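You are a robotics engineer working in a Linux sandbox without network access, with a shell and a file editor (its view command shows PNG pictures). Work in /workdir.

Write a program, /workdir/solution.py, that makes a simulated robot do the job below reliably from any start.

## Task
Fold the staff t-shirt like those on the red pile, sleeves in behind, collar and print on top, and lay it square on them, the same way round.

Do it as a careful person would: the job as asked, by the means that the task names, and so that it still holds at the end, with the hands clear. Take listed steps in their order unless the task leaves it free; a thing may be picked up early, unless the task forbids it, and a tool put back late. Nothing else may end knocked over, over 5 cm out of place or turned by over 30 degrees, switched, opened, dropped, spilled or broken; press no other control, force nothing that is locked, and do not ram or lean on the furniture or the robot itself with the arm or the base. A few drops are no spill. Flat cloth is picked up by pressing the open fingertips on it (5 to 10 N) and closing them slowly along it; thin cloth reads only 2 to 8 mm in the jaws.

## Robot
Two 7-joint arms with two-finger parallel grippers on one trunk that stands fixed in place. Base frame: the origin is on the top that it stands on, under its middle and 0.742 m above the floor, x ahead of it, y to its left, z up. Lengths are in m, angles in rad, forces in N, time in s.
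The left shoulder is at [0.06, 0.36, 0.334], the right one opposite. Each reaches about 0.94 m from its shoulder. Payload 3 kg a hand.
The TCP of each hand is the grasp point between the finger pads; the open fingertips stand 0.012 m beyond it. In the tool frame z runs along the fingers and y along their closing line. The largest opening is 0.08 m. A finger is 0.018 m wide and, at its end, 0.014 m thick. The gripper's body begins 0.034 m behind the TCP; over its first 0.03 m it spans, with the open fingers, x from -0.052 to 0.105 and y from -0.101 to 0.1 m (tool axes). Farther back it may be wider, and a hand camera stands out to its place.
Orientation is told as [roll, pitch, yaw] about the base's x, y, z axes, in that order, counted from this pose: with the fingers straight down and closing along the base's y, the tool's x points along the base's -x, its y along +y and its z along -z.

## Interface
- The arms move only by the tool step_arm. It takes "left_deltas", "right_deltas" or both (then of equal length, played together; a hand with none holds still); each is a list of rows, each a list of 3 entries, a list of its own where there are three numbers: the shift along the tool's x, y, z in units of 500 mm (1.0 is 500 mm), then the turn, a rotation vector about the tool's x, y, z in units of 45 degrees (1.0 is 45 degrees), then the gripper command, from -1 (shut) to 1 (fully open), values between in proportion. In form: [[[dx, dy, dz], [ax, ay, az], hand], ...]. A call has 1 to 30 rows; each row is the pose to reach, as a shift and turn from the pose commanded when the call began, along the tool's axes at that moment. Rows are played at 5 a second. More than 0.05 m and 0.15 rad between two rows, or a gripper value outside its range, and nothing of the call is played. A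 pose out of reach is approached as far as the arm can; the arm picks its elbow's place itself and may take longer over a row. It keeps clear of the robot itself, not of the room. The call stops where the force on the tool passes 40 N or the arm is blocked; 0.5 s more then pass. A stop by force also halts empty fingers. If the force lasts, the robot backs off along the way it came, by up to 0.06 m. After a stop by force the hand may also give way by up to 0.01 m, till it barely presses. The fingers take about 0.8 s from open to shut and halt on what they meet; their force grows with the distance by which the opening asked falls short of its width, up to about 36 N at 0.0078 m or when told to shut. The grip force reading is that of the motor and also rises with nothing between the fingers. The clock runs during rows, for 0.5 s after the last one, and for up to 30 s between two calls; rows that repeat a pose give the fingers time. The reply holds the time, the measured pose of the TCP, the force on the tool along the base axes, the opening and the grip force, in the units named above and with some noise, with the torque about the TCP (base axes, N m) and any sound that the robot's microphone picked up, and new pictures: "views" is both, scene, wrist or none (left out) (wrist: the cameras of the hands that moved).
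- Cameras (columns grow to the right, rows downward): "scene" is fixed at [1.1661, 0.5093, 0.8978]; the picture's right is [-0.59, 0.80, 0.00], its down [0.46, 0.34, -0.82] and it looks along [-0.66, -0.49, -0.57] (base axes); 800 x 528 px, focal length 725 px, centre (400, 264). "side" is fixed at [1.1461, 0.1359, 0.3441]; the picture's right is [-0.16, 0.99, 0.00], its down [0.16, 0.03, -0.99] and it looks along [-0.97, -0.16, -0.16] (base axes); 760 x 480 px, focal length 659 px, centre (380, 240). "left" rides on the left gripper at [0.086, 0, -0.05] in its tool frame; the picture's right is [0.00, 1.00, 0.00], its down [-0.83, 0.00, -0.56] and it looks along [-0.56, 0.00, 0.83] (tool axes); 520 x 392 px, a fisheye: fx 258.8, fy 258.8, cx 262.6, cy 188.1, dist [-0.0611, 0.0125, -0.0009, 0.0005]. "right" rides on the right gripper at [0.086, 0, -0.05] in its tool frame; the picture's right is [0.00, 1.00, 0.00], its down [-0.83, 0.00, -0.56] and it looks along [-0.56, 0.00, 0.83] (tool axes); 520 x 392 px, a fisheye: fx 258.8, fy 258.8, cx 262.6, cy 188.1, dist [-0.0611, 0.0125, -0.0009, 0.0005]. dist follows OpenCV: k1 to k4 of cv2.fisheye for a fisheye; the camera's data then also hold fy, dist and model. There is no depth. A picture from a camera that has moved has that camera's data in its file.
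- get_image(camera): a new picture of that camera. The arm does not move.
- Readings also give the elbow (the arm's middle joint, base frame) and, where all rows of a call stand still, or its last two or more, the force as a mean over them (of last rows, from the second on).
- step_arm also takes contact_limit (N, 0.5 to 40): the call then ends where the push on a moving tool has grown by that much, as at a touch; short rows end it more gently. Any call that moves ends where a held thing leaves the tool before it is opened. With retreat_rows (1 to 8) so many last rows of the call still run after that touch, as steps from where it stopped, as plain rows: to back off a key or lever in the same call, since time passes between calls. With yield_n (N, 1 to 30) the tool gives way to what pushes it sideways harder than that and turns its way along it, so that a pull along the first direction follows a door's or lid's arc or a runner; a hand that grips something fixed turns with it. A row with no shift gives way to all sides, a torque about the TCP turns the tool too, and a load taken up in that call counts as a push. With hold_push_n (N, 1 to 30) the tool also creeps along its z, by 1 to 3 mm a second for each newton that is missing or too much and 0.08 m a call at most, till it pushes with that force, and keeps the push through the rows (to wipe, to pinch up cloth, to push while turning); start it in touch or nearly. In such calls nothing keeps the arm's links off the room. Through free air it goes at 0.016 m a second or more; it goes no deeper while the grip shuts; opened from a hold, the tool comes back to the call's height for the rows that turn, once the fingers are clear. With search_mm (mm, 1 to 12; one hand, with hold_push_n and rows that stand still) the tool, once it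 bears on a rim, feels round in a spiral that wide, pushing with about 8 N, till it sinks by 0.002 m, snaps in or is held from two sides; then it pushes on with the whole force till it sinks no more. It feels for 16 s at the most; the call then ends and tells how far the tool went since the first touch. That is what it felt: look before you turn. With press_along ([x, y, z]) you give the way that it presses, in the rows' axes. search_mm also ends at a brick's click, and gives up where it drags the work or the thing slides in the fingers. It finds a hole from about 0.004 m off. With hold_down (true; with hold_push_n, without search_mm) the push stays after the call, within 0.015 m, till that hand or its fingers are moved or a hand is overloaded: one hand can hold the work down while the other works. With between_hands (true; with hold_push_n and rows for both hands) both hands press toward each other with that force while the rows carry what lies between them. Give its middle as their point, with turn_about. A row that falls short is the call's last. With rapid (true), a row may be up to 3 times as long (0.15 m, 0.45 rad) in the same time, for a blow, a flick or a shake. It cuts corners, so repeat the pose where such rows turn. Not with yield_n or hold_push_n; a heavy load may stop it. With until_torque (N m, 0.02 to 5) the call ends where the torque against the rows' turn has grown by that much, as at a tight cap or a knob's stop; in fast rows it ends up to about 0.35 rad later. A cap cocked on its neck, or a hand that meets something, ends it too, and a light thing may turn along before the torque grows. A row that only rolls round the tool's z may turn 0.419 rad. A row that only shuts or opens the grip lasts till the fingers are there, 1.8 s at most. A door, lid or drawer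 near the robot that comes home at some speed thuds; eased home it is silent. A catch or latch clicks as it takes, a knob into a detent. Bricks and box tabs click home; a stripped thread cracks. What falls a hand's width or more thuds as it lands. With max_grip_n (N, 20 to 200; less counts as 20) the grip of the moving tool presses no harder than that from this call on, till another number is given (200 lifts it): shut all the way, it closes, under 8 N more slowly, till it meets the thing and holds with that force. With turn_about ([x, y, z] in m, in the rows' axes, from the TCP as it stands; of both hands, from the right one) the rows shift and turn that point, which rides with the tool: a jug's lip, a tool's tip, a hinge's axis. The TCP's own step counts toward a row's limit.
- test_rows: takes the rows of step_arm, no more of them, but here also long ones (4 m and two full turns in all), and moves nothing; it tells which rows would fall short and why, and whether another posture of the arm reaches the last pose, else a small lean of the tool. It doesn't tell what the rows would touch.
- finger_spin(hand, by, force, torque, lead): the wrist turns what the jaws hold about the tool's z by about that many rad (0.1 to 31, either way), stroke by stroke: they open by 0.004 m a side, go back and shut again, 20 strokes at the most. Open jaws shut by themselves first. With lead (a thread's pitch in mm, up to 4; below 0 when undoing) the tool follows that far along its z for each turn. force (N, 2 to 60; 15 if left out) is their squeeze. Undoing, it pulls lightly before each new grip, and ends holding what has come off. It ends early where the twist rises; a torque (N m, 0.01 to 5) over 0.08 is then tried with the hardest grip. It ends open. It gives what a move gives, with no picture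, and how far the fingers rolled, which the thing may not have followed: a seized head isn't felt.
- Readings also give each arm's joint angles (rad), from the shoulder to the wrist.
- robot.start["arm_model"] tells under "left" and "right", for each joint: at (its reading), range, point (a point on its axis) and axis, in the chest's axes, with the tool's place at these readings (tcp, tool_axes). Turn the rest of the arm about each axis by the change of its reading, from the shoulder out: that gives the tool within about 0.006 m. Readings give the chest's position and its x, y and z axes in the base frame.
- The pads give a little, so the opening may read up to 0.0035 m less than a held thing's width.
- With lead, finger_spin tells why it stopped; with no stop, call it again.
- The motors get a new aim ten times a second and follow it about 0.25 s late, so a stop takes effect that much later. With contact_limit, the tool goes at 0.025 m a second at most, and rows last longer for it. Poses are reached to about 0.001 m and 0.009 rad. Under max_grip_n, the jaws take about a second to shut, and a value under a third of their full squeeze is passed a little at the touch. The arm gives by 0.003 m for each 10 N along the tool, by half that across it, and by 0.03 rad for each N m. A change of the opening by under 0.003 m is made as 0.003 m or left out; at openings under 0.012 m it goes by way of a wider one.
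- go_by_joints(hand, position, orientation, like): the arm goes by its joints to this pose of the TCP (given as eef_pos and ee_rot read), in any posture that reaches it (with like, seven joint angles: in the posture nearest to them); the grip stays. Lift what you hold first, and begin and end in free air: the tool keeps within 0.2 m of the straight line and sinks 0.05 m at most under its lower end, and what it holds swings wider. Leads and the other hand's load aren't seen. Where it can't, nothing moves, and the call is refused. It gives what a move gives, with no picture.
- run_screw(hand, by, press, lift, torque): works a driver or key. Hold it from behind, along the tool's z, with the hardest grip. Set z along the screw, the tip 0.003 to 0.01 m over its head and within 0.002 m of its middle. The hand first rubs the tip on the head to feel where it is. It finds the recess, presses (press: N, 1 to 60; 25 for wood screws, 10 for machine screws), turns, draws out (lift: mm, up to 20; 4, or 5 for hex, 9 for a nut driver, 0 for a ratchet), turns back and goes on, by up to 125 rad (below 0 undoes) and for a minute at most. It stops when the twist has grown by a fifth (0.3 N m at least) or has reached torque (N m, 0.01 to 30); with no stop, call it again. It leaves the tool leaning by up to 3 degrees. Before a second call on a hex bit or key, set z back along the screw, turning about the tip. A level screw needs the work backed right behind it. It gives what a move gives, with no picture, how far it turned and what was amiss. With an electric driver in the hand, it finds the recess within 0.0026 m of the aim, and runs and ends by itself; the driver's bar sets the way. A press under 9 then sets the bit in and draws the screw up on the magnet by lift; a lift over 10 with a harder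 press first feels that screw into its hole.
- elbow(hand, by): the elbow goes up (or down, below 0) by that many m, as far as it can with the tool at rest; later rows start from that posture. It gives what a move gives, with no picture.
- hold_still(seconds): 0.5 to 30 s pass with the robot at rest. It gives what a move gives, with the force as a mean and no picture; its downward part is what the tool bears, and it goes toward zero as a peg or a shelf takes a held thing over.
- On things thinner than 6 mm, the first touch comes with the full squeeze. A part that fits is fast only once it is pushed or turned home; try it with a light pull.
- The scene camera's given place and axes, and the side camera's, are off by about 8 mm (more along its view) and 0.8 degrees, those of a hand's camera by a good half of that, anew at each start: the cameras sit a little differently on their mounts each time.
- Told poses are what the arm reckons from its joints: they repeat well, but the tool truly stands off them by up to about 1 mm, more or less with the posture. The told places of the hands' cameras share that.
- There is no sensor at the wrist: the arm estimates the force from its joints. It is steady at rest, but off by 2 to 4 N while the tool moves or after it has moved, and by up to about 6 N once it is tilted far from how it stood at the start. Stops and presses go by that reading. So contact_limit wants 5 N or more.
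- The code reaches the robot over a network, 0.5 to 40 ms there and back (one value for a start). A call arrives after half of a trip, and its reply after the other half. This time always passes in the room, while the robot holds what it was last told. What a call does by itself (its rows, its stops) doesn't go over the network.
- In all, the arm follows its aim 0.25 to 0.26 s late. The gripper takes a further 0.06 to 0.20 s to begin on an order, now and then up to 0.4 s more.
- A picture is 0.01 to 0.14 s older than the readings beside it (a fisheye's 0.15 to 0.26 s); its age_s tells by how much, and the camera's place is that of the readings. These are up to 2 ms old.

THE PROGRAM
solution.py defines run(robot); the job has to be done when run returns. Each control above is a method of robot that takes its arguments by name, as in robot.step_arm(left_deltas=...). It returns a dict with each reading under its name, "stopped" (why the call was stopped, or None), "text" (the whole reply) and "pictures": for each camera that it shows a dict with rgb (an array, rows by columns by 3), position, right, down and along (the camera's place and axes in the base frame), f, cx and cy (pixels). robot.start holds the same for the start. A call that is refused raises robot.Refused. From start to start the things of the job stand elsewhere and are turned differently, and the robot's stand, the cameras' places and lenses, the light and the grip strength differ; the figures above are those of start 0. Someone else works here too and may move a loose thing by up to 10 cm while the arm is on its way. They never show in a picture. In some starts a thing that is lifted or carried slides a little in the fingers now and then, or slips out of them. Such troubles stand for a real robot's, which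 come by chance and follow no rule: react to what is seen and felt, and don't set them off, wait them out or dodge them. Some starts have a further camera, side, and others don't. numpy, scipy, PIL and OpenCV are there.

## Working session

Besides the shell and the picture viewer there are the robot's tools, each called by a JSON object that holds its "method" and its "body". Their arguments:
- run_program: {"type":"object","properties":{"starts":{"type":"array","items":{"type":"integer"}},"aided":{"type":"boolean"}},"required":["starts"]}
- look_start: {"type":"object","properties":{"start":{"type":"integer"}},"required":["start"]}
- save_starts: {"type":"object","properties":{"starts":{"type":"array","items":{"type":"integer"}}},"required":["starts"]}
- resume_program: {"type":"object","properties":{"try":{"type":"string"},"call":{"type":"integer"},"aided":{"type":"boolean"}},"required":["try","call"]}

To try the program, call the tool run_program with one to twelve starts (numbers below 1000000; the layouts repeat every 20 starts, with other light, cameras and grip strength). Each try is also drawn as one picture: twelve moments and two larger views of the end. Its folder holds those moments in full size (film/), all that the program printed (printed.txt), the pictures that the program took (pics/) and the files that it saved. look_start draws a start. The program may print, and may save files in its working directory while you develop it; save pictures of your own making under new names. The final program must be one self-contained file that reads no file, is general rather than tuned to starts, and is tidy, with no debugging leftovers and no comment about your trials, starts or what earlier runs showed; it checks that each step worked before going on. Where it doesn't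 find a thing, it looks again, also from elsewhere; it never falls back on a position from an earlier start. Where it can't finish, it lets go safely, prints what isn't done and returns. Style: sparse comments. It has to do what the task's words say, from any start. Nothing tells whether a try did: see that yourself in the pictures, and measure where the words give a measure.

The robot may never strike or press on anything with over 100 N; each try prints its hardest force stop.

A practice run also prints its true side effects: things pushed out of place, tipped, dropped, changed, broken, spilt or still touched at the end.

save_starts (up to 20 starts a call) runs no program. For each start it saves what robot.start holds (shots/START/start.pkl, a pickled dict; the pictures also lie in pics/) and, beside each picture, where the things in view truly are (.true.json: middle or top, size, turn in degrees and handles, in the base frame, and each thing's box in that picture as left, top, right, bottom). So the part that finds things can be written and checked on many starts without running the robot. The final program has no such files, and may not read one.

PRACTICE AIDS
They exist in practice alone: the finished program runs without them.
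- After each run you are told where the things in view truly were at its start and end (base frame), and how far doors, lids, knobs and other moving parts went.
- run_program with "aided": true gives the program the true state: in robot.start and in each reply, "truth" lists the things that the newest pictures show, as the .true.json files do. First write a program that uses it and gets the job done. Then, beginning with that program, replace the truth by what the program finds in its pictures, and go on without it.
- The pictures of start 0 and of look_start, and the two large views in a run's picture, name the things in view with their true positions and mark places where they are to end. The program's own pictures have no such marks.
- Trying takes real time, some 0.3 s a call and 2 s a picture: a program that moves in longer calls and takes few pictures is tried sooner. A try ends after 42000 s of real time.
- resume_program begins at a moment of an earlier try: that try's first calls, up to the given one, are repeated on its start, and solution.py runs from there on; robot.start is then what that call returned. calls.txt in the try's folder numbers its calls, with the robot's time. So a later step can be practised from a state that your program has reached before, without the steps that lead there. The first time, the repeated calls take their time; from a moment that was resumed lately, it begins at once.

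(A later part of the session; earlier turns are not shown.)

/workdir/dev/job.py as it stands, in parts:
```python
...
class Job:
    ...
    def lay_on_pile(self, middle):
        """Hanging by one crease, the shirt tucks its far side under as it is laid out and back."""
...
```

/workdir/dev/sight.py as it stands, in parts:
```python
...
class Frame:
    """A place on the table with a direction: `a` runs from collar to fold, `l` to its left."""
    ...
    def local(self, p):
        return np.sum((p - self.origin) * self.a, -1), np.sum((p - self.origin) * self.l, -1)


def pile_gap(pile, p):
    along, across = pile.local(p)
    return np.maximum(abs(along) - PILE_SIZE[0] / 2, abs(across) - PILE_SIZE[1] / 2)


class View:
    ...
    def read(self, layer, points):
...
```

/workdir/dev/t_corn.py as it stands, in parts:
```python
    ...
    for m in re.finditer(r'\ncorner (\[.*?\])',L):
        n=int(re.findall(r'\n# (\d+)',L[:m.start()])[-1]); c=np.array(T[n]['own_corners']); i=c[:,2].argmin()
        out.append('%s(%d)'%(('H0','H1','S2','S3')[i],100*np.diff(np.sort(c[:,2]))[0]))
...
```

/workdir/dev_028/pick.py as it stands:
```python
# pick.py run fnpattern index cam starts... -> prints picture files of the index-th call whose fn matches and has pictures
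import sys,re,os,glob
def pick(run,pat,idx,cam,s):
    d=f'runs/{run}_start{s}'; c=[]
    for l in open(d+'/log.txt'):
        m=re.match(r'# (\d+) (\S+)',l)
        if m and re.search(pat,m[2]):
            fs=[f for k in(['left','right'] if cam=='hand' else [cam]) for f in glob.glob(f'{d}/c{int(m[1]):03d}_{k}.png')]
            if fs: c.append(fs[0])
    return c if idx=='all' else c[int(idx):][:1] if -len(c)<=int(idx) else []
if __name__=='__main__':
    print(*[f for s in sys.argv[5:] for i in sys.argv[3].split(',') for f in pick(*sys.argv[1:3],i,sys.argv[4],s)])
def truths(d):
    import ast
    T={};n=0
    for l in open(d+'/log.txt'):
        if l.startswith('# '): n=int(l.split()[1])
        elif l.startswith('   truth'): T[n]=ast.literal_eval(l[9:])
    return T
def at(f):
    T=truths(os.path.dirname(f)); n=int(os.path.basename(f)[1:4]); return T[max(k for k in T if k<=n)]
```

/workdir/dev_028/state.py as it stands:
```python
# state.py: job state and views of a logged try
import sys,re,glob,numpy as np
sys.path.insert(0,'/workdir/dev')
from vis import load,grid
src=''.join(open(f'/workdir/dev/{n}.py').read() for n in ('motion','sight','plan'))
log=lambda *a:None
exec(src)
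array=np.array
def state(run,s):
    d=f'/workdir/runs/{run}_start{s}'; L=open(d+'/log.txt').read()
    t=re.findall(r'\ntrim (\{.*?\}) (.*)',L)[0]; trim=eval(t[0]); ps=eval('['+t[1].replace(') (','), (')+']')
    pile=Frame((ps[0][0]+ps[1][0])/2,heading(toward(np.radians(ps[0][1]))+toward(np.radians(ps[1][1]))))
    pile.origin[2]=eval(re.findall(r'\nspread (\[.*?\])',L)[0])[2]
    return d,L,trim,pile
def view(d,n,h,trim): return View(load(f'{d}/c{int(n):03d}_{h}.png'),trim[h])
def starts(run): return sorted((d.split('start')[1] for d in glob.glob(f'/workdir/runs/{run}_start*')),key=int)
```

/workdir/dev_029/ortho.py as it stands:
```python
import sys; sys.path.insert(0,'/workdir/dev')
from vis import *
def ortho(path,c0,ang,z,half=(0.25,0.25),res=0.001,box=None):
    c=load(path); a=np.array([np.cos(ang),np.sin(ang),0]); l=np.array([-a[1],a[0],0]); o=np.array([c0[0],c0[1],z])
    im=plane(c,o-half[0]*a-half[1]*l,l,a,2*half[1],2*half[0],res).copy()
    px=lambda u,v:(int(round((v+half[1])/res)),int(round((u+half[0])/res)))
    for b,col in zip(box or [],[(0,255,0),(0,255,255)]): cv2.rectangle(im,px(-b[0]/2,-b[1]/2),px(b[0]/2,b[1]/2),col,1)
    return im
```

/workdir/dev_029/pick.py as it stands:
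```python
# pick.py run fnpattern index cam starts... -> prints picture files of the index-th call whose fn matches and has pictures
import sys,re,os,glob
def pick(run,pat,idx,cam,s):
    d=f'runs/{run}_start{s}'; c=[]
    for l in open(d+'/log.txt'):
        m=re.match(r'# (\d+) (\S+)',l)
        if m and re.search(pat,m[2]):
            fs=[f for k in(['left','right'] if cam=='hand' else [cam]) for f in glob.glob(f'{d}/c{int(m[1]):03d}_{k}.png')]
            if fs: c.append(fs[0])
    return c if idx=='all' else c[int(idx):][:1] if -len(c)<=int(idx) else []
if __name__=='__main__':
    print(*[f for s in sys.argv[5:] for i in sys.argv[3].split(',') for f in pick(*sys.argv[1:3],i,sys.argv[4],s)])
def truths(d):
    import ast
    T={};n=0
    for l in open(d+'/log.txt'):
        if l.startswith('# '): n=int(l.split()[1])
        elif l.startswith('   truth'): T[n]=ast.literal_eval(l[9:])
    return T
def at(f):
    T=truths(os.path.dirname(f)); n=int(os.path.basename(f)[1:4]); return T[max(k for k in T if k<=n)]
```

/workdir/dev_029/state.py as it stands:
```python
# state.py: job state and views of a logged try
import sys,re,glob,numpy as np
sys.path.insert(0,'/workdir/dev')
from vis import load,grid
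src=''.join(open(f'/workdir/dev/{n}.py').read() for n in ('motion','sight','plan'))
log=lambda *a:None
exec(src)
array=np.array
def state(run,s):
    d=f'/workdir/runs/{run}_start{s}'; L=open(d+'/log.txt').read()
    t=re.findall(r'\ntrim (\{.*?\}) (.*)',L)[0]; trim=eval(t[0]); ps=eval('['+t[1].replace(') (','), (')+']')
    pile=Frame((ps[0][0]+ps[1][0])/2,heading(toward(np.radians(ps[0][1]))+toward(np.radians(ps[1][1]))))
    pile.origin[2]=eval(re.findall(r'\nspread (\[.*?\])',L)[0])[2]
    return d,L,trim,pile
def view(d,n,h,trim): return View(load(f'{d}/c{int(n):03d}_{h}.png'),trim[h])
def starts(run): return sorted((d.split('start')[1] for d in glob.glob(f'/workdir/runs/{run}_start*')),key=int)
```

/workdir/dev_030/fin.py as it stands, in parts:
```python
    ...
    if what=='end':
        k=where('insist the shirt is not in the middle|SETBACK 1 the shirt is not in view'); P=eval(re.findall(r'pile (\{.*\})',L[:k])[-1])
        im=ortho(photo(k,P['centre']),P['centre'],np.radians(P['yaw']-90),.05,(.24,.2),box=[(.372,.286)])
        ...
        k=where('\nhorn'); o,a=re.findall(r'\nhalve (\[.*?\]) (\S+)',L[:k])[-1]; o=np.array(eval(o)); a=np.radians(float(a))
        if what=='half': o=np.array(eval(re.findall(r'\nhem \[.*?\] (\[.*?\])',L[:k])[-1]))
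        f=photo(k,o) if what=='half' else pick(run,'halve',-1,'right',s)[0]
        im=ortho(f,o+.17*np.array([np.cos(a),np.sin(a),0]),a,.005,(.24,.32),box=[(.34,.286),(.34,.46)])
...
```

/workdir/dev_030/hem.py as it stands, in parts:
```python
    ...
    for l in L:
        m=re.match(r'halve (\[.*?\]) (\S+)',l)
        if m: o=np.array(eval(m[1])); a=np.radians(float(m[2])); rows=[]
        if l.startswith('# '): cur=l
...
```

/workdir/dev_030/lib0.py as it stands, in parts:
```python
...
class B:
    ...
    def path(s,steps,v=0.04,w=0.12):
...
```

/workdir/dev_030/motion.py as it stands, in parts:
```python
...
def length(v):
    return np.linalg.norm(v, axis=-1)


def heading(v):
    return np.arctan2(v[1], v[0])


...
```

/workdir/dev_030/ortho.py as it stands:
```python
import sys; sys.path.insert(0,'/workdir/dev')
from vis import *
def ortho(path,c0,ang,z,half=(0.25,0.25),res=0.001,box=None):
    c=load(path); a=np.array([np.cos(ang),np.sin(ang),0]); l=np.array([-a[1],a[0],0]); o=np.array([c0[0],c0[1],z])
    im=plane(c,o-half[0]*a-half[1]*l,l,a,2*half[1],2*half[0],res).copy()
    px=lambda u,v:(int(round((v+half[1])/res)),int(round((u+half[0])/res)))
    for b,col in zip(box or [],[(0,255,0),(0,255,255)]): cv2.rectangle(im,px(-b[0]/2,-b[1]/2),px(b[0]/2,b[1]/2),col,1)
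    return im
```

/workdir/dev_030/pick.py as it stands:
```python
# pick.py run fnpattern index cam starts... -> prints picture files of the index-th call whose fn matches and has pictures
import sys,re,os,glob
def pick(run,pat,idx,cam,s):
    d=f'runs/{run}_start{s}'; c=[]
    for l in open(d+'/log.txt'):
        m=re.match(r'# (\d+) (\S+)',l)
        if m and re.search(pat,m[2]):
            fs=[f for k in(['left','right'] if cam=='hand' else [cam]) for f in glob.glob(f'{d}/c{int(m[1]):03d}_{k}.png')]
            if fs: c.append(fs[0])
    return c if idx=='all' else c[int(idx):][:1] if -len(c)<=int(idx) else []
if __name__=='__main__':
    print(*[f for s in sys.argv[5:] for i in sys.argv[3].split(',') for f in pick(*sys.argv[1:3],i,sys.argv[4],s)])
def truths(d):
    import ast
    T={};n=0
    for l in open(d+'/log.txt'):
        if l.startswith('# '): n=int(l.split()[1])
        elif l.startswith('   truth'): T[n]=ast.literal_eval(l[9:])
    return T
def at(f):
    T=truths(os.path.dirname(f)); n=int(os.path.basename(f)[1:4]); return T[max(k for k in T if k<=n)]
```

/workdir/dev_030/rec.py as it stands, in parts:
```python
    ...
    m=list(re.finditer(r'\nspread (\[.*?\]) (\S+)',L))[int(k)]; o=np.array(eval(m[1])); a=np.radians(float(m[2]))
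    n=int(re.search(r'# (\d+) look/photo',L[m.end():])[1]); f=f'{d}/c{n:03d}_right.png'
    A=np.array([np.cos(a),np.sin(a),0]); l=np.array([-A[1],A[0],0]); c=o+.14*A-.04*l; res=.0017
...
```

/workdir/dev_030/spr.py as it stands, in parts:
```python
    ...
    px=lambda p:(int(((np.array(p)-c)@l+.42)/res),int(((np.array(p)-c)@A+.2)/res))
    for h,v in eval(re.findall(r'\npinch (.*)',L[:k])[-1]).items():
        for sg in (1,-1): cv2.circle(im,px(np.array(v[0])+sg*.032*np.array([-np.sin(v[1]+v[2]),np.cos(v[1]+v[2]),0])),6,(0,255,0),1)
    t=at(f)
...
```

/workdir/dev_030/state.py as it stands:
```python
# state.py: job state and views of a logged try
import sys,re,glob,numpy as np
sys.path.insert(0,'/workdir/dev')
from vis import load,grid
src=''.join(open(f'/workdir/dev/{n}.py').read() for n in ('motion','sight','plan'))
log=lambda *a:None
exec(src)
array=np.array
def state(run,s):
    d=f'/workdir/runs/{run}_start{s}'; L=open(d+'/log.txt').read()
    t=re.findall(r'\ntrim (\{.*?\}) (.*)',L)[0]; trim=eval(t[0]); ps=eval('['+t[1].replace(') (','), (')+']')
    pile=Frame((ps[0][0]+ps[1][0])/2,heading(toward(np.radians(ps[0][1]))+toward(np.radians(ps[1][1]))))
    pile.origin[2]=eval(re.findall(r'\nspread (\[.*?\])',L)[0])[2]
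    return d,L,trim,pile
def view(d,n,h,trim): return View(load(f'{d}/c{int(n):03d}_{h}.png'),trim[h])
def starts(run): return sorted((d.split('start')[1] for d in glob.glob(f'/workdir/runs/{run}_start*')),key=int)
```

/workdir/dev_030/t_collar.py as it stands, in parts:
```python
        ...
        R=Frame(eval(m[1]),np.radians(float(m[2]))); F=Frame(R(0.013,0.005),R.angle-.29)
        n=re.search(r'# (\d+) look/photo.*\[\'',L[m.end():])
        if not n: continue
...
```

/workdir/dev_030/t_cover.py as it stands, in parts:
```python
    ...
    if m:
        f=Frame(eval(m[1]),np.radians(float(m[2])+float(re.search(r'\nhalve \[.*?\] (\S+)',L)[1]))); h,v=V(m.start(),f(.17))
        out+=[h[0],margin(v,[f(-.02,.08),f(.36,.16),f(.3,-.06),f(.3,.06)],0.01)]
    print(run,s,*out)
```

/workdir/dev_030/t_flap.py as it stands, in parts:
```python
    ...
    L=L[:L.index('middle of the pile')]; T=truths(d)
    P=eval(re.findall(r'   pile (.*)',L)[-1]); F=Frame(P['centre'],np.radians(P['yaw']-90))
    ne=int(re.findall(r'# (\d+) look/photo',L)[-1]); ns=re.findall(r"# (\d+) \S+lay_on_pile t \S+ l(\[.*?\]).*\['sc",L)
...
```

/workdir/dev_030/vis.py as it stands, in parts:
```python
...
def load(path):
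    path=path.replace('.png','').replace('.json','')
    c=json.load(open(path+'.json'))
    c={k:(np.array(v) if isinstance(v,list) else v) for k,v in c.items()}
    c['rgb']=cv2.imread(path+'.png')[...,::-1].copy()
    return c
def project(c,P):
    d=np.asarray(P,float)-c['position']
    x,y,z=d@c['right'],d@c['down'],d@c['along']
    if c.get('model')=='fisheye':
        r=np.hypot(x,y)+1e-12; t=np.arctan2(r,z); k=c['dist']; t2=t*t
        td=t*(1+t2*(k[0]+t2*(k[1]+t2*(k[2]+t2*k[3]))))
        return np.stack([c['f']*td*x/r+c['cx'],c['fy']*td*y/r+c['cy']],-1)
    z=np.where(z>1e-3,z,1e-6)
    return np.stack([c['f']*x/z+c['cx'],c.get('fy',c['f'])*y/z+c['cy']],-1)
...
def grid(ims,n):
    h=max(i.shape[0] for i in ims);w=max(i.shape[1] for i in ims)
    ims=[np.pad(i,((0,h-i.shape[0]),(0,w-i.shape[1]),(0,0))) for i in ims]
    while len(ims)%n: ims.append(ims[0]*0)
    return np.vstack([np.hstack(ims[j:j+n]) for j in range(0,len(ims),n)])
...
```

View /workdir/v/a.jpg

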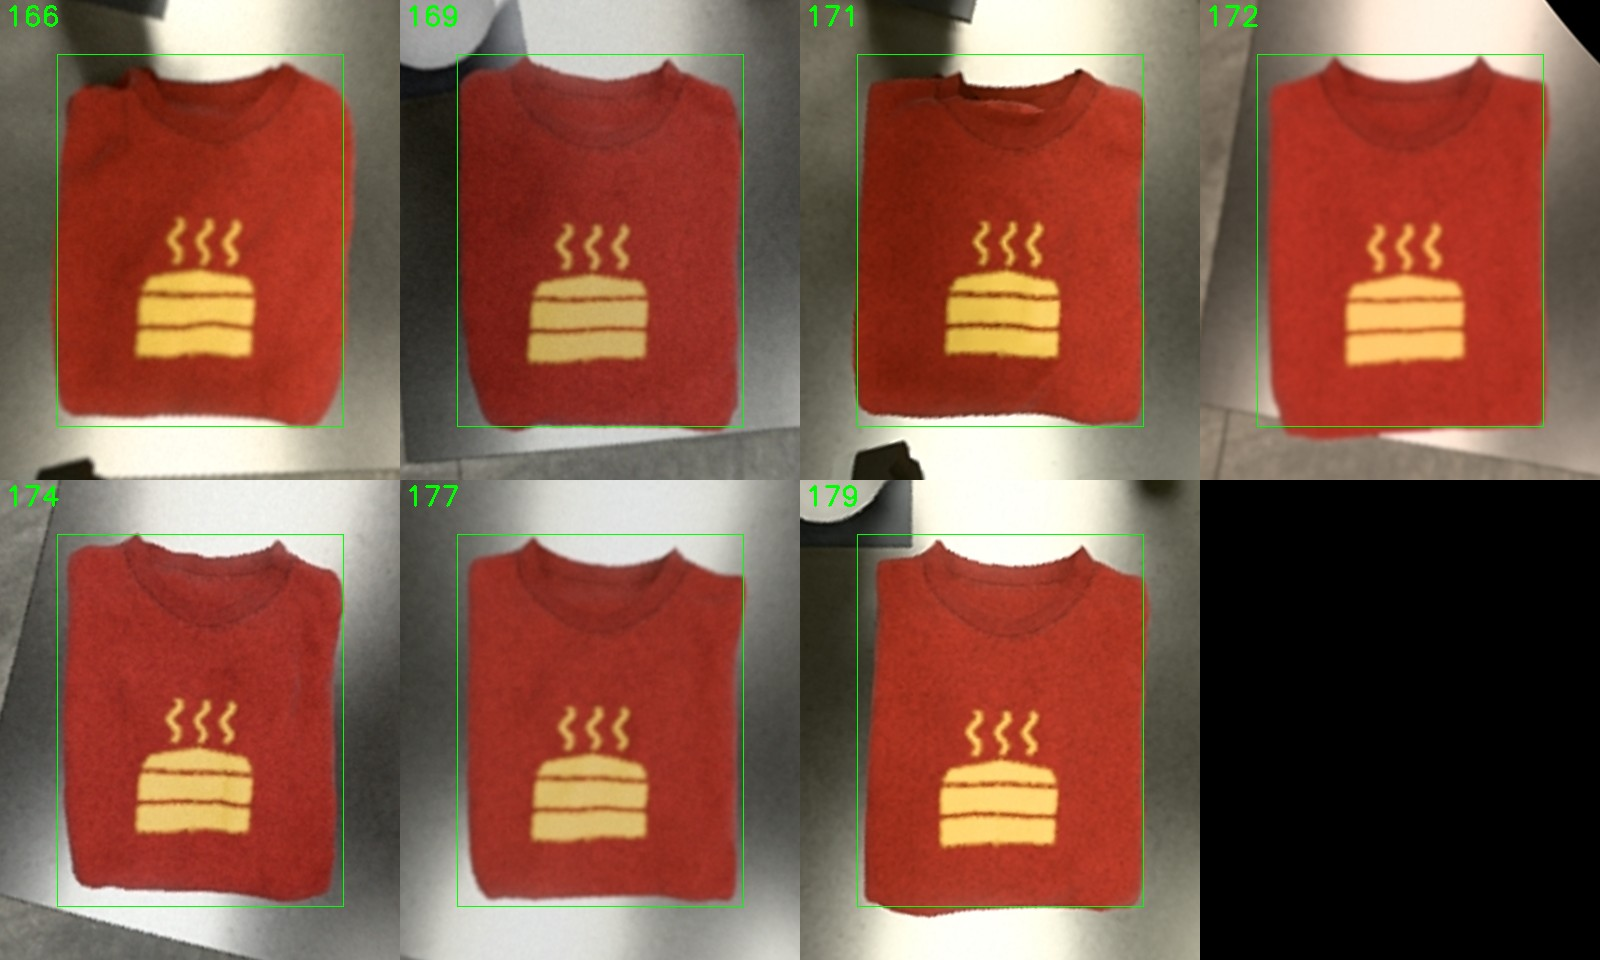

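```bash
cd /workdir && cat > dev/t_col.py <<'E'
# collar close-ups through the stages
import sys; sys.path.insert(0,'dev')
from state import *
from vis import project
from pick import truths
rows=[]
for a in sys.argv[1:]:
    run,s=a.split(':'); d=f'runs/{run}_start{s}'; L=open(d+'/log.txt').read(); T=truths(d)
    L=L[:L.index('insist the shirt is not in the middle')]; k=L.index('\nhorn')
    ns=[int(re.findall(r'# (\d+) look/photo',L[:k])[-1])]+[int(n) for n in re.findall(r"\n# (\d+) \S*(?:lay_on_pile|look/photo).*'scene'",L[k:])]
    row=[]
    for n in ns:
        p=np.array(T[n]['neck']); cams=[load(f) for f in sorted(glob.glob(f'{d}/c{n:03d}_*.png'))]
        c=cams[-1] if n not in(ns[0],ns[-1]) else min(cams,key=lambda c:length(c['position']-p)+9*(abs(c['position'][1])>.62))
        u=project(c,p); r=.15*c['f']/length(c['position']-p); k=130/r
        im=cv2.warpAffine(c['rgb'],np.array([[k,0,130-k*u[0]],[0,k,130-k*u[1]]]),(260,260),flags=cv2.INTER_CUBIC)
        im=(255*(im/255.)**.75).astype('u1'); cv2.putText(im,f'{s} {n}',(3,15),0,.5,(0,255,0),1); row.append(im)
    rows.append(np.hstack((row+[0*im]*7)[:7]))
cv2.imwrite('v/a.jpg',np.vstack(rows)[...,::-1],[1,88])
E
python3 dev/t_col.py 037:171 037:166 036:148 036:361 037:179
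```

```text
(no output)
```

View /workdir/v/a.jpg

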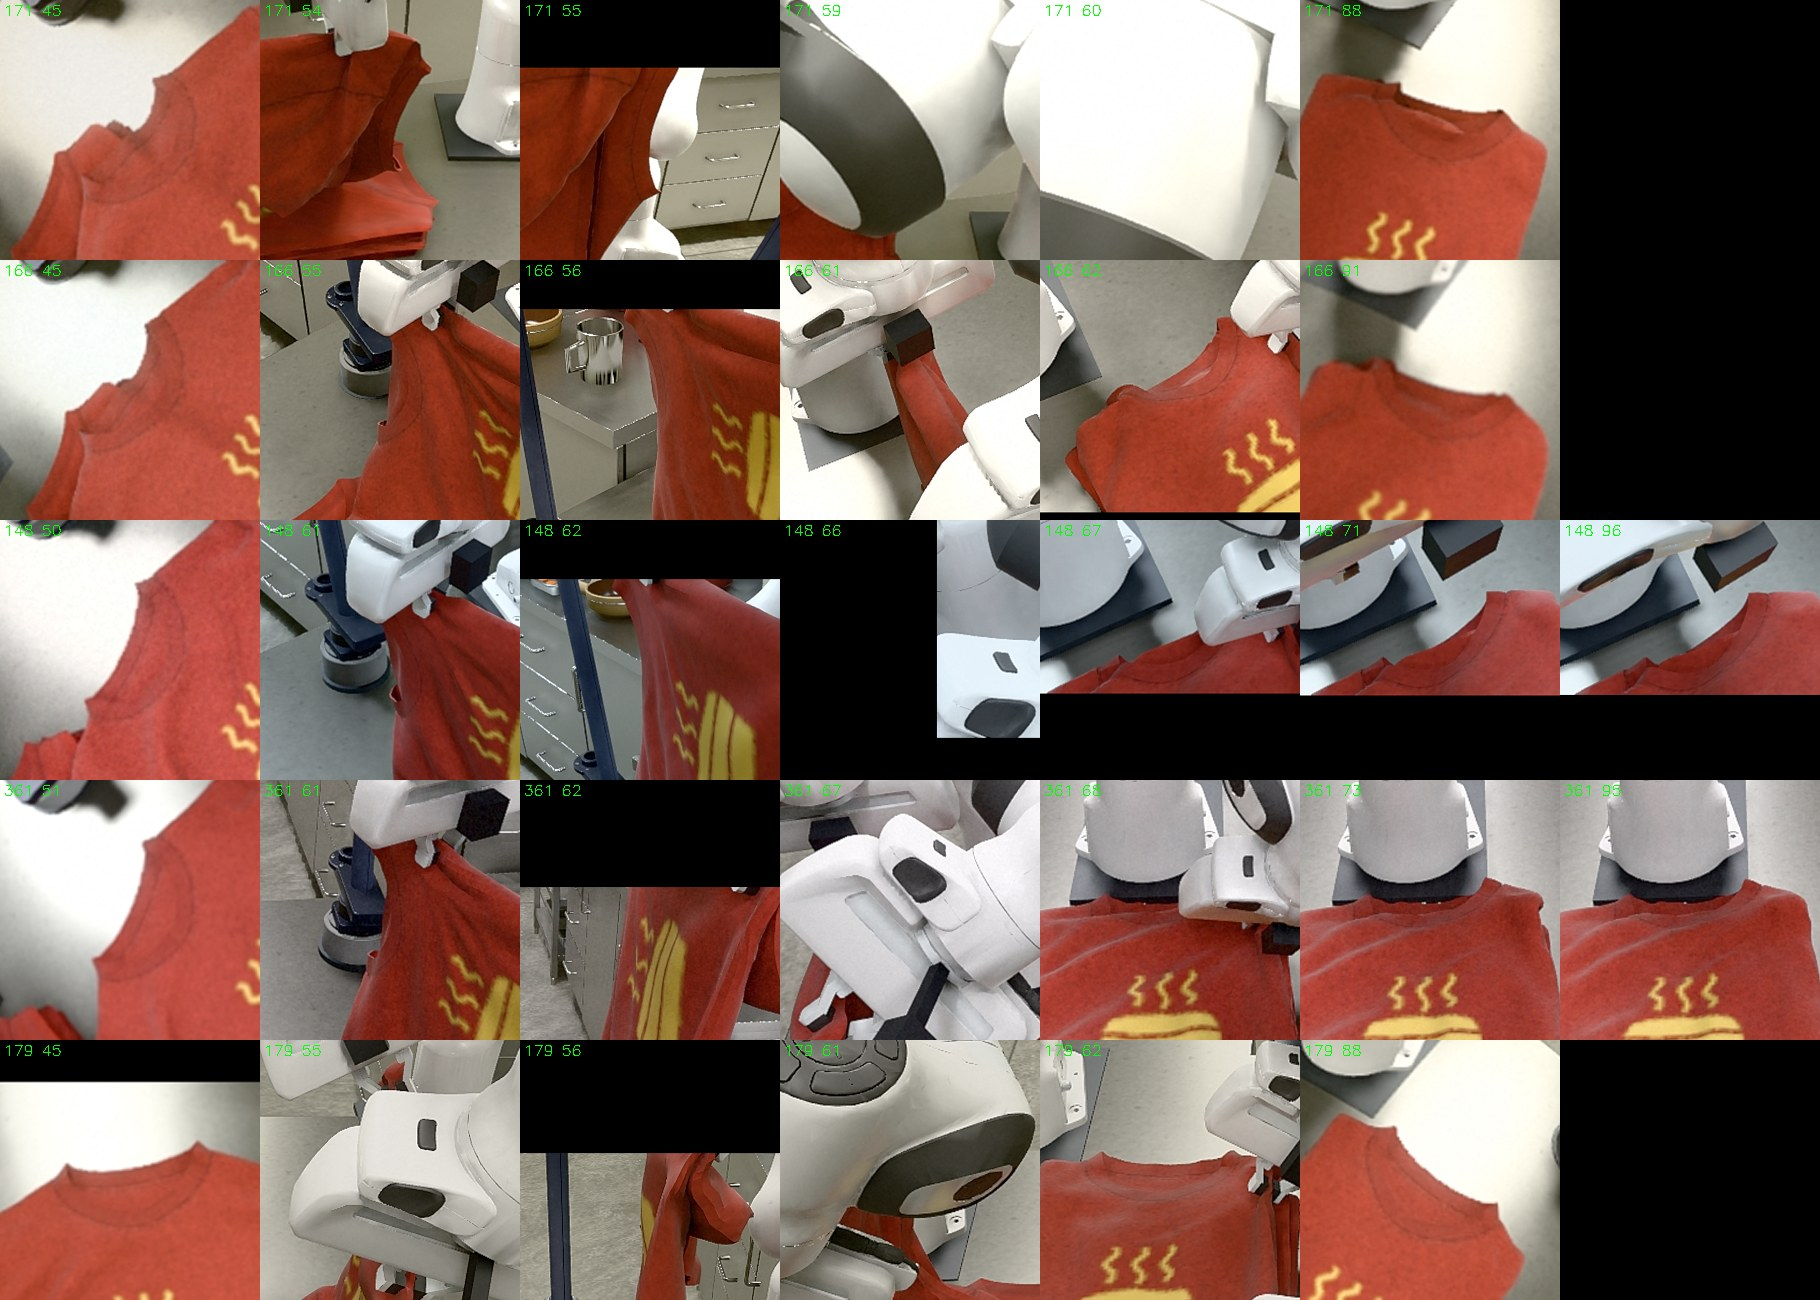

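```bash
cd /workdir && cat > dev/t_col2.py <<'E'
import sys; sys.path.insert(0,'dev')
from state import *
from pick import truths
np.set_printoptions(suppress=True,linewidth=200)
for a in sys.argv[1:]:
    run,s=a.split(':'); d=f'runs/{run}_start{s}'; L=open(d+'/log.txt').read(); T=truths(d)
    L=L[:L.index('insist the shirt is not in the middle')]; k=L.index('\nhorn')
    P=eval(re.findall(r'   pile (.*)',L)[-1]); pile=Frame(P['centre'],np.radians(P['yaw']-90)); print(a,P)
    for n,fn,st in re.findall(r"\n# (\d+) (\S*(?:lay_on_pile|raise_elbows))[^\n]*\n   state (.*) real",L[k:])[:9]:
        st=eval(st.replace(') (','),(')); n=int(n); r=re.findall(rf'\n# {n} .* r(\[.*?\])',L)
        loc=lambda p:np.round(100*np.array([*pile.local(np.array(p)),p[2]]),1)
        print('  ',n,fn[-11:],np.round(st[1][0],1),'hand',r and loc(eval(r[0])),'neck',n in T and loc(T[n]['neck']))
E
python3 dev/t_col2.py 037:171 037:166 036:148 036:361 037:179 036:333
```

```text
037:171 {'centre': [0.383, -0.163, 0.02], 'yaw': 105.0}
   54 lay_on_pile [ 0.2 -0.4  0.6  2.4  0.3  1.2  0.3] hand [-0.7 14.1 33.1] neck [-8.  14.3 20.9]
   55 lay_on_pile [ 0.2 -0.3  0.7  1.7  0.3  1.8  0.7] hand [-6.9 24.4 57.2] neck [-15.5  25.9  45.5]
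   57 lay_on_pile [ 0.2 -0.5  0.5  1.9  0.3  1.8  0.5] hand [-7.2 16.5 57.1] neck [-15.6  18.7  45.6]
   58 lay_on_pile [ 0.2 -0.6  0.4  2.   0.3  1.7  0.4] hand [-7.3 11.  54.2] neck [-14.9  14.2  42.5]
   59 lay_on_pile [ 0.1 -0.7  0.1  2.7  0.1  1.3 -0.1] hand [ -7.7 -12.9  31.1] neck [-16.7 -11.4  19.9]
   60 lay_on_pile [ 0.4  0.3  0.6  2.5 -0.6  0.9  1.3] hand [-7.5 11.9  6.8] neck [-12.7   0.8   3.1]
   61 lay_on_pile [ 0.4  0.3  0.6  2.5 -0.6  0.9  1.3] hand [-7.5 11.9  6.8] neck [-12.7   0.8   3.1]
   62 lay_on_pile [ 0.4  0.2  0.7  2.4 -0.5  1.1  1.2] hand [-6.9 15.2 12.9] neck [-12.7   0.8   3.1]
037:166 {'centre': [0.381, -0.167, 0.029], 'yaw': 103.0}
   47 aise_elbows [ 0.4  0.3  0.8  2.4 -0.5  0.7  1.2] hand [-6.4 28.4 14.9] neck [-12.1  14.5   3.2]
   55 lay_on_pile [ 0.1 -0.5  0.7  2.4  0.4  1.3  0.3] hand [-5.4 14.7 33.6] neck [-11.7  12.3  20.9]
   56 lay_on_pile [ 0.  -0.4  0.8  1.7  0.4  1.8  0.7] hand [-8.3 24.5 57.6] neck [-14.5  27.1  45. ]
   58 lay_on_pile [ 0.1 -0.5  0.6  1.8  0.4  1.9  0.5] hand [-8.6 16.6 57.6] neck [-14.5  18.1  44.7]
   59 aise_elbows [ 0.6 -0.4  0.3  1.8  0.2  1.8  0.7] hand [-8.5 16.5 57.6] neck [-14.6  18.5  44.9]
   60 lay_on_pile [ 0.6 -0.5  0.2  2.   0.2  1.8  0.6] hand [-8.6 11.  54.6] neck [-14.9  13.2  42. ]
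   61 lay_on_pile [ 0.4 -0.8 -0.2  2.7 -0.1  1.4  0.1] hand [ -9.3 -13.   31.6] neck [-15.5 -10.4  19.3]
   62 lay_on_pile [ 0.7  0.3  0.3  2.5 -0.4  0.9  1.1] hand [-8.6 11.9  7.2] neck [-15.3   0.4   4.1]
   63 lay_on_pile [ 0.7  0.3  0.3  2.5 -0.4  0.9  1.1] hand [-8.6 11.9  7.2] neck [-15.5   0.1   4.1]
036:148 {'centre': [0.399, -0.299, 0.02], 'yaw': 89.0}
   53 aise_elbows [ 0.5  0.3  0.7  2.3 -0.5  0.7  1.2] hand [-14.   39.3  13.9] neck [-16.7  24.3  -0.8]
   61 lay_on_pile [ 0.2 -0.4  0.7  2.4  0.3  1.2  0.3] hand [-9.4 26.1 32.6] neck [-17.   24.7  21.2]
   62 lay_on_pile [ 0.  -0.5  0.5  1.8  0.3  1.8  0.6] hand [-8.4 24.2 56.6] neck [-15.8  26.2  45.1]
   64 lay_on_pile [ 0.  -0.6  0.4  2.   0.3  1.9  0.4] hand [-8.6 16.3 56.6] neck [-16.4  17.6  45.1]
   65 lay_on_pile [ 0.1 -0.8  0.3  2.2  0.2  1.7  0.3] hand [-8.6 10.8 53.6] neck [-15.4  13.   41.8]
   66 lay_on_pile [-0.1 -0.8 -0.4  2.8  0.1  1.4 -0.3] hand [ -8.9 -13.3  30.5] neck [-16.6 -12.9  19. ]
   67 lay_on_pile [ 0.3  0.1  0.3  2.7 -0.2  0.7  0.8] hand [-8.7 11.6  6.3] neck [-14.7   1.    3.1]
   68 lay_on_pile [ 0.3  0.1  0.3  2.7 -0.2  0.7  0.8] hand [-8.7 11.6  6.2] neck [-15.    0.7   3.3]
   69 lay_on_pile [ 0.3 -0.   0.3  2.7 -0.1  0.9  0.8] hand [-7.  13.7 12.8] neck [-15.    0.7   3.3]
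036:361 {'centre': [0.361, -0.333, 0.02], 'yaw': 94.0}
   53 aise_elbows [ 0.5  0.3  0.7  2.3 -0.6  0.7  1.2] hand [-8.4 45.2 13.9] neck [-12.6  30.6  -0.8]
   61 lay_on_pile [ 0.1 -0.5  0.8  2.4  0.4  1.2  0.2] hand [-4.1 32.5 32.6] neck [-12.1  31.2  20.9]
   62 lay_on_pile [ 0.1 -0.7  0.5  2.   0.4  1.9  0.4] hand [-7.9 23.9 56.6] neck [-15.4  26.5  44.9]
   64 lay_on_pile [ 0.1 -0.8  0.3  2.1  0.3  1.9  0.3] hand [-8.  16.  56.6] neck [-16.1  17.   44.8]
   65 aise_elbows [ 0.2 -0.8  0.2  2.1  0.2  1.9  0.4] hand [-8.  16.  56.6] neck [-16.4  16.8  44.9]
   66 lay_on_pile [ 0.2 -0.9  0.2  2.2  0.2  1.9  0.3] hand [-8.  10.5 53.6] neck [-15.6  13.1  41.9]
   67 lay_on_pile [ 0.  -0.8 -0.4  2.7 -0.3  1.5 -0.2] hand [ -8.3 -13.4  30.5] neck [-16.4 -11.8  19.3]
   68 lay_on_pile [ 0.5  0.1  0.1  2.8 -0.   0.8  0.5] hand [-8.  11.6  6.2] neck [-15.2   1.5   3.1]
   69 lay_on_pile [ 0.5  0.1  0.1  2.8 -0.   0.8  0.5] hand [-8.  11.6  6.2] neck [-15.4   1.2   3.1]
037:179 {'centre': [0.357, -0.151, 0.026], 'yaw': 90.0}
   50 aise_elbows [ 1.   1.1  0.3  1.2 -0.7  0.9  1.7] hand [] neck [-4.9 34.9 -0.1]
   55 lay_on_pile [ 0.6  0.   0.4  2.3 -0.5  0.3  1.7] hand [ 1.9 32.9 33.1] neck [-3.4 35.4 19.7]
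   56 lay_on_pile [ 2.  -0.6 -0.7  2.  -0.4  1.2  1.4] hand [-8.7 24.5 57.2] neck [-15.4  24.8  44.1]
   58 lay_on_pile [ 1.9 -0.7 -0.6  2.  -0.4  1.5  1.4] hand [-8.7 16.4 57.3] neck [-15.3  16.6  44.1]
   59 aise_elbows [ 1.6 -0.6 -0.4  2.  -0.3  1.4  1.3] hand [-8.7 16.5 57.3] neck [-15.2  17.4  44.1]
   60 lay_on_pile [ 1.6 -0.7 -0.4  2.1 -0.3  1.5  1.3] hand [-8.8 10.9 54.3] neck [-15.5  11.9  41.2]
   61 lay_on_pile [ 1.2 -1.2 -0.7  2.8 -0.5  1.7  1. ] hand [ -8.9 -13.1  31.3] neck [-16.6 -12.7  19.7]
   62 lay_on_pile [ 1.8  0.4 -0.6  2.4 -0.2  0.9  1.3] hand [-8.9 11.7  6.9] neck [-16.4  -0.    3.8]
   63 lay_on_pile [ 1.8  0.4 -0.6  2.4 -0.2  0.9  1.3] hand [-8.9 11.7  6.9] neck [-16.4  -0.    3.8]
036:333 {'centre': [0.373, -0.202, 0.027], 'yaw': 98.0}
   56 lay_on_pile [ 2.4 -1.4 -1.   2.4 -0.9  1.8  1.3] hand [-7.2 15.1 33.5] neck [-14.1  12.4  21.2]
   57 lay_on_pile [ 2.5 -0.8 -0.9  1.8 -0.5  1.8  1.5] hand [-8.  24.8 57.4] neck [-15.   28.3  45.5]
   59 lay_on_pile [ 2.3 -0.9 -0.8  1.9 -0.5  1.9  1.5] hand [-8.3 16.7 57.4] neck [-16.6  17.3  45.4]
   60 aise_elbows [ 1.5 -0.5 -0.4  1.9 -0.1  1.8  1. ] hand [-8.2 16.8 57.4] neck [-16.1  18.6  45.5]
   61 lay_on_pile [ 1.4 -0.7 -0.4  2.1 -0.1  1.8  1. ] hand [-8.3 11.3 54.4] neck [-15.8  13.4  42.4]
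   62 lay_on_pile [ 1.1 -1.1 -0.8  2.7 -0.5  1.7  0.6] hand [ -8.7 -12.8  31.5] neck [-17.4 -12.5  20.3]
   63 lay_on_pile [ 1.9  0.3 -0.9  2.6  0.   0.8  0.9] hand [-8.2 11.9  7.1] neck [-16.   1.   4.]
   64 lay_on_pile [ 1.9  0.3 -0.9  2.6  0.   0.8  0.9] hand [-8.2 11.9  7.1] neck [-16.2   0.9   4. ]
   65 lay_on_pile [ 2.   0.2 -0.9  2.5 -0.1  1.   1. ] hand [-7.5 15.3 13.1] neck [-16.2   0.9   4. ]
```

```bash
cd /workdir && cat > dev/t_col3.py <<'E'
import sys; sys.path.insert(0,'dev')
from state import *
from ortho import ortho
from pick import truths
out=[]
for run in sys.argv[1:]:
  for s in starts(run):
    d=f'runs/{run}_start{s}'; A=open(d+'/log.txt').read(); T=truths(d)
    for k,m in enumerate(re.finditer('insist the shirt is not in the middle',A)):
        L=A[:m.start()]; P=eval(re.findall(r'   pile (.*)',L)[-1])
        if P['yaw']>120: continue
        ang=float(re.findall(r'\nhalve \[.*?\] (\S+)',L)[-1]); n=int(re.findall(r'# (\d+) look/photo',L)[-1])
        st=re.findall(r"\n# \d+ \S*lay_on_pile[^\n]*'scene'[^\n]*\n   state (.*) real",L)[-2]; q=eval(st.replace(') (','),('))[1][0]
        im=ortho(f'{d}/c{n:03d}_right.png',P['centre'],np.radians(P['yaw']-90),.05,(.24,.2),box=[(.372,.286)])[30:190,40:360].copy()
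        im=(255*(im/255.)**.75).astype('u1'); cv2.putText(im,f"{run[1:]}:{s}.{k} L{int(s)%20} t{P['yaw']-90-ang:.0f} q{q[0]:.1f}",(25,152),0,.55,(0,255,0),1); out.append((q[0],im))
cv2.imwrite('v/a.jpg',grid([im for _,im in sorted(out,key=lambda o:o[0])],6)[...,::-1],[1,88])
E
python3 dev/t_col3.py 028 029 030 036 037
```

```text
(no output)
```

View /workdir/v/a.jpg

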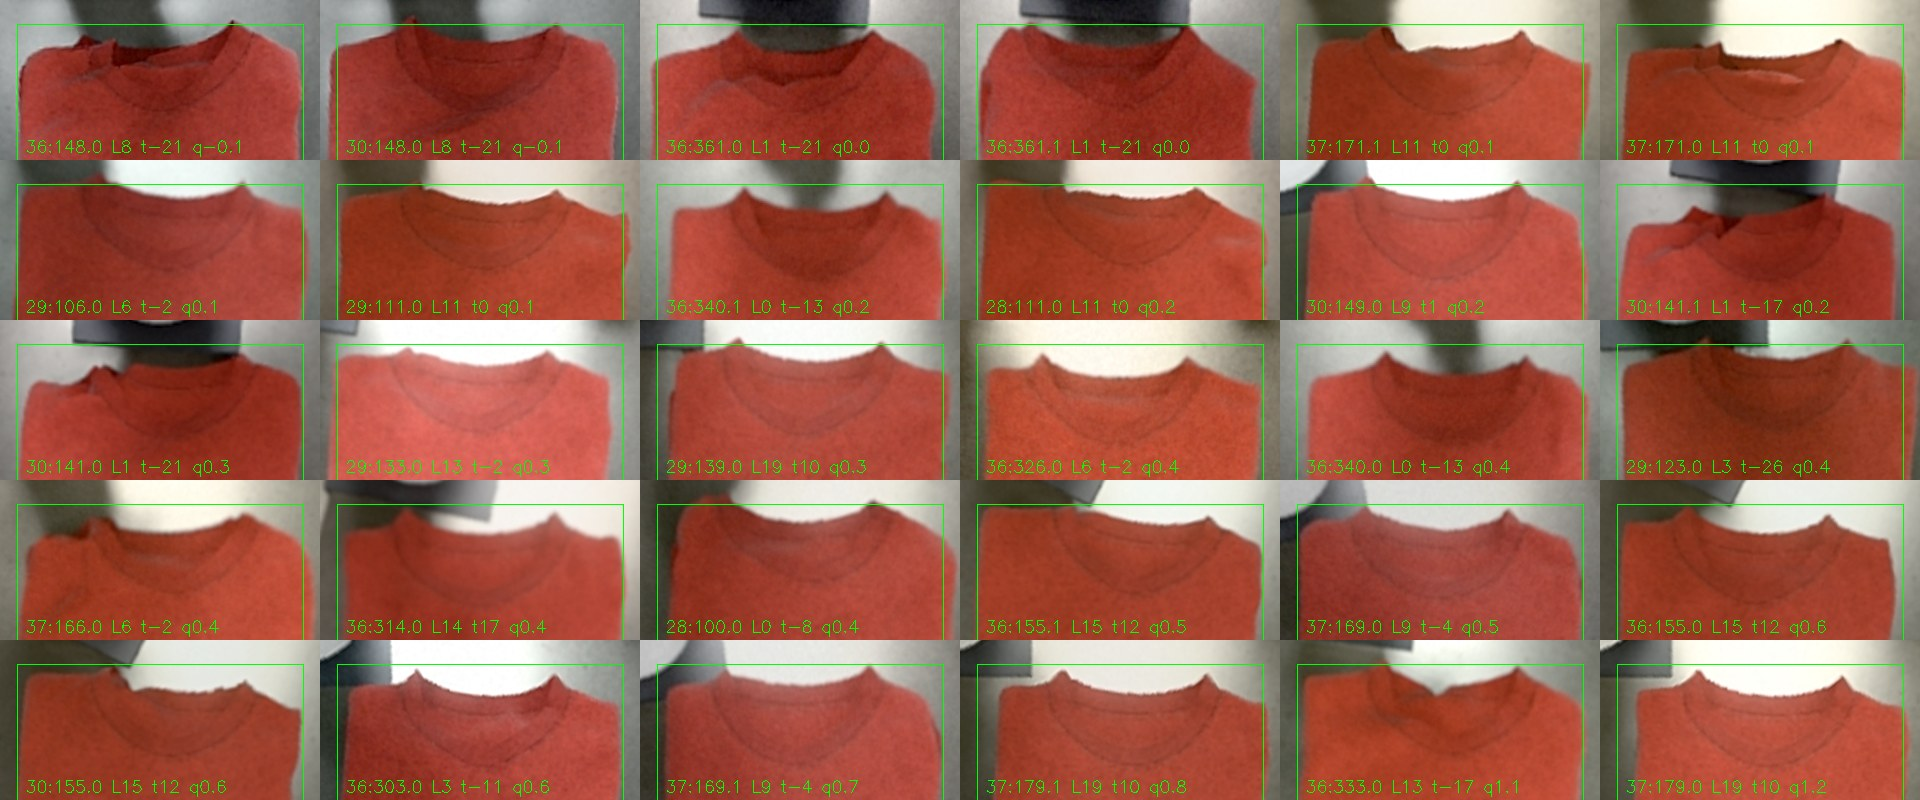

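```bash
cd /workdir && cat > dev/t_col4.py <<'E'
import sys; sys.path.insert(0,'dev')
from state import *
from pick import truths
np.set_printoptions(suppress=True,linewidth=200,precision=2)
R=[];N=[]
for run in sys.argv[1:]:
  for s in starts(run):
    d=f'runs/{run}_start{s}'; A=open(d+'/log.txt').read(); T=truths(d)
    for k,m in enumerate(re.finditer('insist the shirt is not in the middle',A)):
        L=A[:m.start()]; P=eval(re.findall(r'   pile (.*)',L)[-1]); pile=Frame(P['centre'],np.radians(P['yaw']-90))
        c=L.rindex('\ncrease'); g=eval(re.findall(r'\npinch (.*)',L[c:])[0]); n0=int(re.findall(r'# (\d+) look/photo',L[:c])[-1])
        calls=re.findall(r"\n# (\d+) fold_shirt/lay_on_pile t \S+ l(\[.*?\]) w(\S+) r(\[.*?\]) w(\S+)",L[c:])
        n,l,wl,r,wr=[x for x in calls if .51<eval(x[3])[2]<.555][-1]; l,r=np.array(eval(l)),np.array(eval(r)); f=Frame(r,heading(l-r))
        na,nl=f.local(np.array(T[int(n)]['neck'])); f0=Frame(g['right'][0],g['right'][1]); near=-f0.local(np.array(T[n0]['neck']))[0]
        t=T[int(re.findall(r'# (\d+) look/photo',L)[-1])]; fa=pile.local(np.array(t['neck']))[0]-pile.local(r)[0]
        R.append([100*nl,100*(near+na),100*(near+fa),100*near,g['right'][2],g['right'][3],g['left'][3],1000*float(wr),100*(t['top_z']-P['centre'][2]-.01),100*f0.local(np.array(T[n0]['own_corners'][1]))[0],100*f0.local(np.array(T[n0]['own_corners'][0]))[0]]); N.append(f'{run[1:]}:{s}.{k}')
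R=np.array(R); print('bulge short shortfinal near twist tiltR tiltL w top H1 H0')
for i in np.argsort(-R[:,2])[[*range(10),*range(-4,0)]]: print(N[i],R[i])
print('mean',R.mean(0)); print(np.corrcoef(R.T)[[0,2,8]])
E
python3 dev/t_col4.py 028 029 030 036 037
```

```text
bulge short shortfinal near twist tiltR tiltL w top H1 H0
37:171.0 [ 2.81  1.14  3.53  8.94  0.   -0.08 -0.28  7.    4.   -1.71 -2.48]
36:361.0 [ 2.33  1.15  1.51  8.89  0.   -0.04 -0.24  6.6   4.5  -1.82 -2.52]
29:138.0 [ 3.23  1.81  1.22  8.81  0.   -0.04 -0.12  5.8   4.4  -0.29 -4.86]
36:148.0 [ 1.92  0.85  1.18  7.8   0.    0.   -0.28  6.2   4.1  -1.48 -4.69]
30:141.1 [ 0.97  0.36  0.53  8.41  0.   -0.04 -0.2   6.4   3.5   0.14 -6.41]
37:169.1 [ 1.45  0.78  0.38  8.08  0.   -0.2  -0.28  7.3   3.    0.04  0.92]
28:112.0 [ 1.34  0.59  0.18  6.56  0.    0.2  -0.08  7.    3.7  -1.85 -1.12]
36:361.1 [ 1.4   0.93  0.17  8.13  0.    0.   -0.28  7.8   3.4  -0.4  -5.27]
30:149.0 [ 0.11  0.62  0.13  8.41  0.   -0.2  -0.28  6.8   3.5   0.27 -2.25]
37:166.0 [ 1.69  0.41  0.09  6.83  0.    0.   -0.28  6.3   4.1  -0.77 -6.17]
28:104.0 [ 2.21  0.19 -1.35  7.36  0.    0.2  -0.2   7.4   3.8  -0.09 -5.98]
36:144.0 [ 0.6  -0.8  -1.56  6.1   0.    0.24 -0.28  7.8   4.1   0.32 -1.1 ]
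28:110.0 [ 1.37 -1.57 -1.73  6.73  0.    0.24 -0.28  7.6   4.1   2.82 -1.9 ]
28:107.0 [ 0.93 -1.25 -2.05  6.97  0.   -0.04  0.    6.7   4.1  -0.12 -4.55]
mean [ 1.36  0.17 -0.4   7.32 -0.    0.02 -0.2   6.86  3.76 -0.58 -3.37]
[[ 1.    0.57  0.29  0.44  0.05  0.07 -0.07  0.19  0.27  0.09 -0.28]
 [ 0.29  0.67  1.    0.57 -0.03 -0.28 -0.1  -0.13  0.14 -0.18  0.03]
 [ 0.27  0.13  0.14  0.19  0.08  0.12 -0.02 -0.09  1.    0.05 -0.04]]
```

```bash
cd /workdir && cat > dev/t_skew.py <<'E'
import sys; sys.path.insert(0,'dev')
from state import *
from pick import truths
np.set_printoptions(suppress=True,linewidth=200,precision=1)
R=[];N=[]
for run in sys.argv[1:]:
  for s in starts(run):
    d=f'runs/{run}_start{s}'; A=open(d+'/log.txt').read(); T=truths(d)
    for k,m in enumerate(re.finditer('insist the shirt is not in the middle',A)):
        L=A[:m.start()]; P=eval(re.findall(r'   pile (.*)',L)[-1]); pile=Frame(P['centre'],np.radians(P['yaw']-90))
        c=L.rindex('\ncrease'); n0=int(re.findall(r'# (\d+) look/photo',L[:c])[-1])
        o,a=re.findall(r'\nhalve (\[.*?\]) (\S+)',L)[-1]; plan=Frame(eval(o),np.radians(float(a))); site=Frame(eval(re.findall(r'\nhem \[.*?\] (\[.*?\])',L)[-1]),plan.angle)
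        turn=float(re.findall(r'\ncrease \[.*?\] (\S+)',L)[-1]); C=np.array(T[n0]['own_corners'])
        t=T[int(re.findall(r'# (\d+) look/photo',L)[-1])]; q=100*np.array(pile.local(np.array(t['corners']))).T; far=q[q[:,0]>0]; far=far[np.argsort(far[:,1])]; nr=q[q[:,0]<0]; nr=nr[np.argsort(nr[:,1])]
        if len(far)!=2: continue
        R.append([*100*pile_gap(pile,plan([.04,.33],-.2)),*100*np.array([*site.local(C[0]),*site.local(C[1]),site.local(np.array(T[n0]['neck']))[0]]),turn,far[0,0],far[1,0],far[0,1],far[1,1],nr[0,0],nr[1,0]]); N.append(f'{run[1:]}:{s}.{k}')
R=np.array(R); print('gapHem gapFold H0a H0l H1a H1l neck turn farRa farLa farRl farLl nearRa nearLa')
for name,m in (('hem on pile',R[:,0]<0),('only fold on pile',(R[:,0]>=0)&(R[:,1]<0)),('off',(R[:,0]>=0)&(R[:,1]>=0))):
    if m.any(): print(name,m.sum(),'\n',R[m].mean(0),'\n',R[m].std(0))
np.set_printoptions(precision=2); X=np.c_[R,R[:,2]-R[:,4],R[:,8]-R[:,9]]; print(np.corrcoef(X.T)[[-1,8,9,10]])
E
python3 dev/t_skew.py 030 036 037; python3 dev/t_skew.py 028 029 | head -10
```

```text
gapHem gapFold H0a H0l H1a H1l neck turn farRa farLa farRl farLl nearRa nearLa
hem on pile 32 
 [ -7.1   4.4   4.8 -21.    7.   22.3   0.8   0.8  17.3  18.2 -12.4  12.7 -15.7 -14.9] 
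 [2.9 4.3 1.8 2.4 1.  0.9 0.8 2.  1.1 0.5 1.3 0.5 1.  0.7]
off 6 
 [  4.8   6.2   4.7 -21.4   7.2  22.   -0.1  -1.   18.2  18.8 -12.6  12.3 -16.5 -15.1] 
 [3.6 1.7 1.3 1.4 0.8 0.8 0.6 1.3 1.  0.5 0.9 0.5 0.6 0.3]
[[ 0.26 -0.07  0.08 -0.11  0.04 -0.04 -0.23 -0.63  0.89 -0.3   0.44  0.32  0.38 -0.2   0.05  1.  ]
 [ 0.39 -0.11  0.12 -0.16  0.12 -0.14 -0.34 -0.75  1.    0.17  0.4   0.28  0.42 -0.16  0.05  0.89]
 [ 0.27 -0.07  0.08 -0.1   0.16 -0.2  -0.21 -0.2   0.17  1.   -0.11 -0.12  0.07  0.11 -0.   -0.3 ]
 [ 0.04 -0.26  0.3   0.18 -0.05 -0.2  -0.06 -0.15  0.4  -0.11  1.    0.11  0.04 -0.25  0.29  0.44]]
gapHem gapFold H0a H0l H1a H1l neck turn farRa farLa farRl farLl nearRa nearLa
hem on pile 22 
 [ -6.1   2.7   4.9 -20.7   7.3  22.2   0.7   0.9  16.9  17.5 -12.1  13.1 -16.7 -15.3] 
 [2.8 4.8 1.8 2.2 1.2 0.9 0.6 2.2 1.4 0.5 1.4 0.6 1.2 0.6]
[[ 0.29  0.02  0.18  0.17 -0.06 -0.54 -0.31 -0.39  0.93  0.24  0.56  0.33  0.56  0.01  0.23  1.  ]
 [ 0.48 -0.02  0.13  0.11 -0.04 -0.46 -0.32 -0.42  1.    0.57  0.59  0.09  0.55 -0.01  0.16  0.93]
 [ 0.63 -0.1  -0.06 -0.09  0.03  0.   -0.16 -0.24  0.57  1.    0.32 -0.49  0.19 -0.06 -0.08  0.24]
 [ 0.47 -0.32  0.32  0.22  0.29 -0.48  0.14 -0.03  0.59  0.32  1.    0.03  0.55  0.23  0.14  0.56]]
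```

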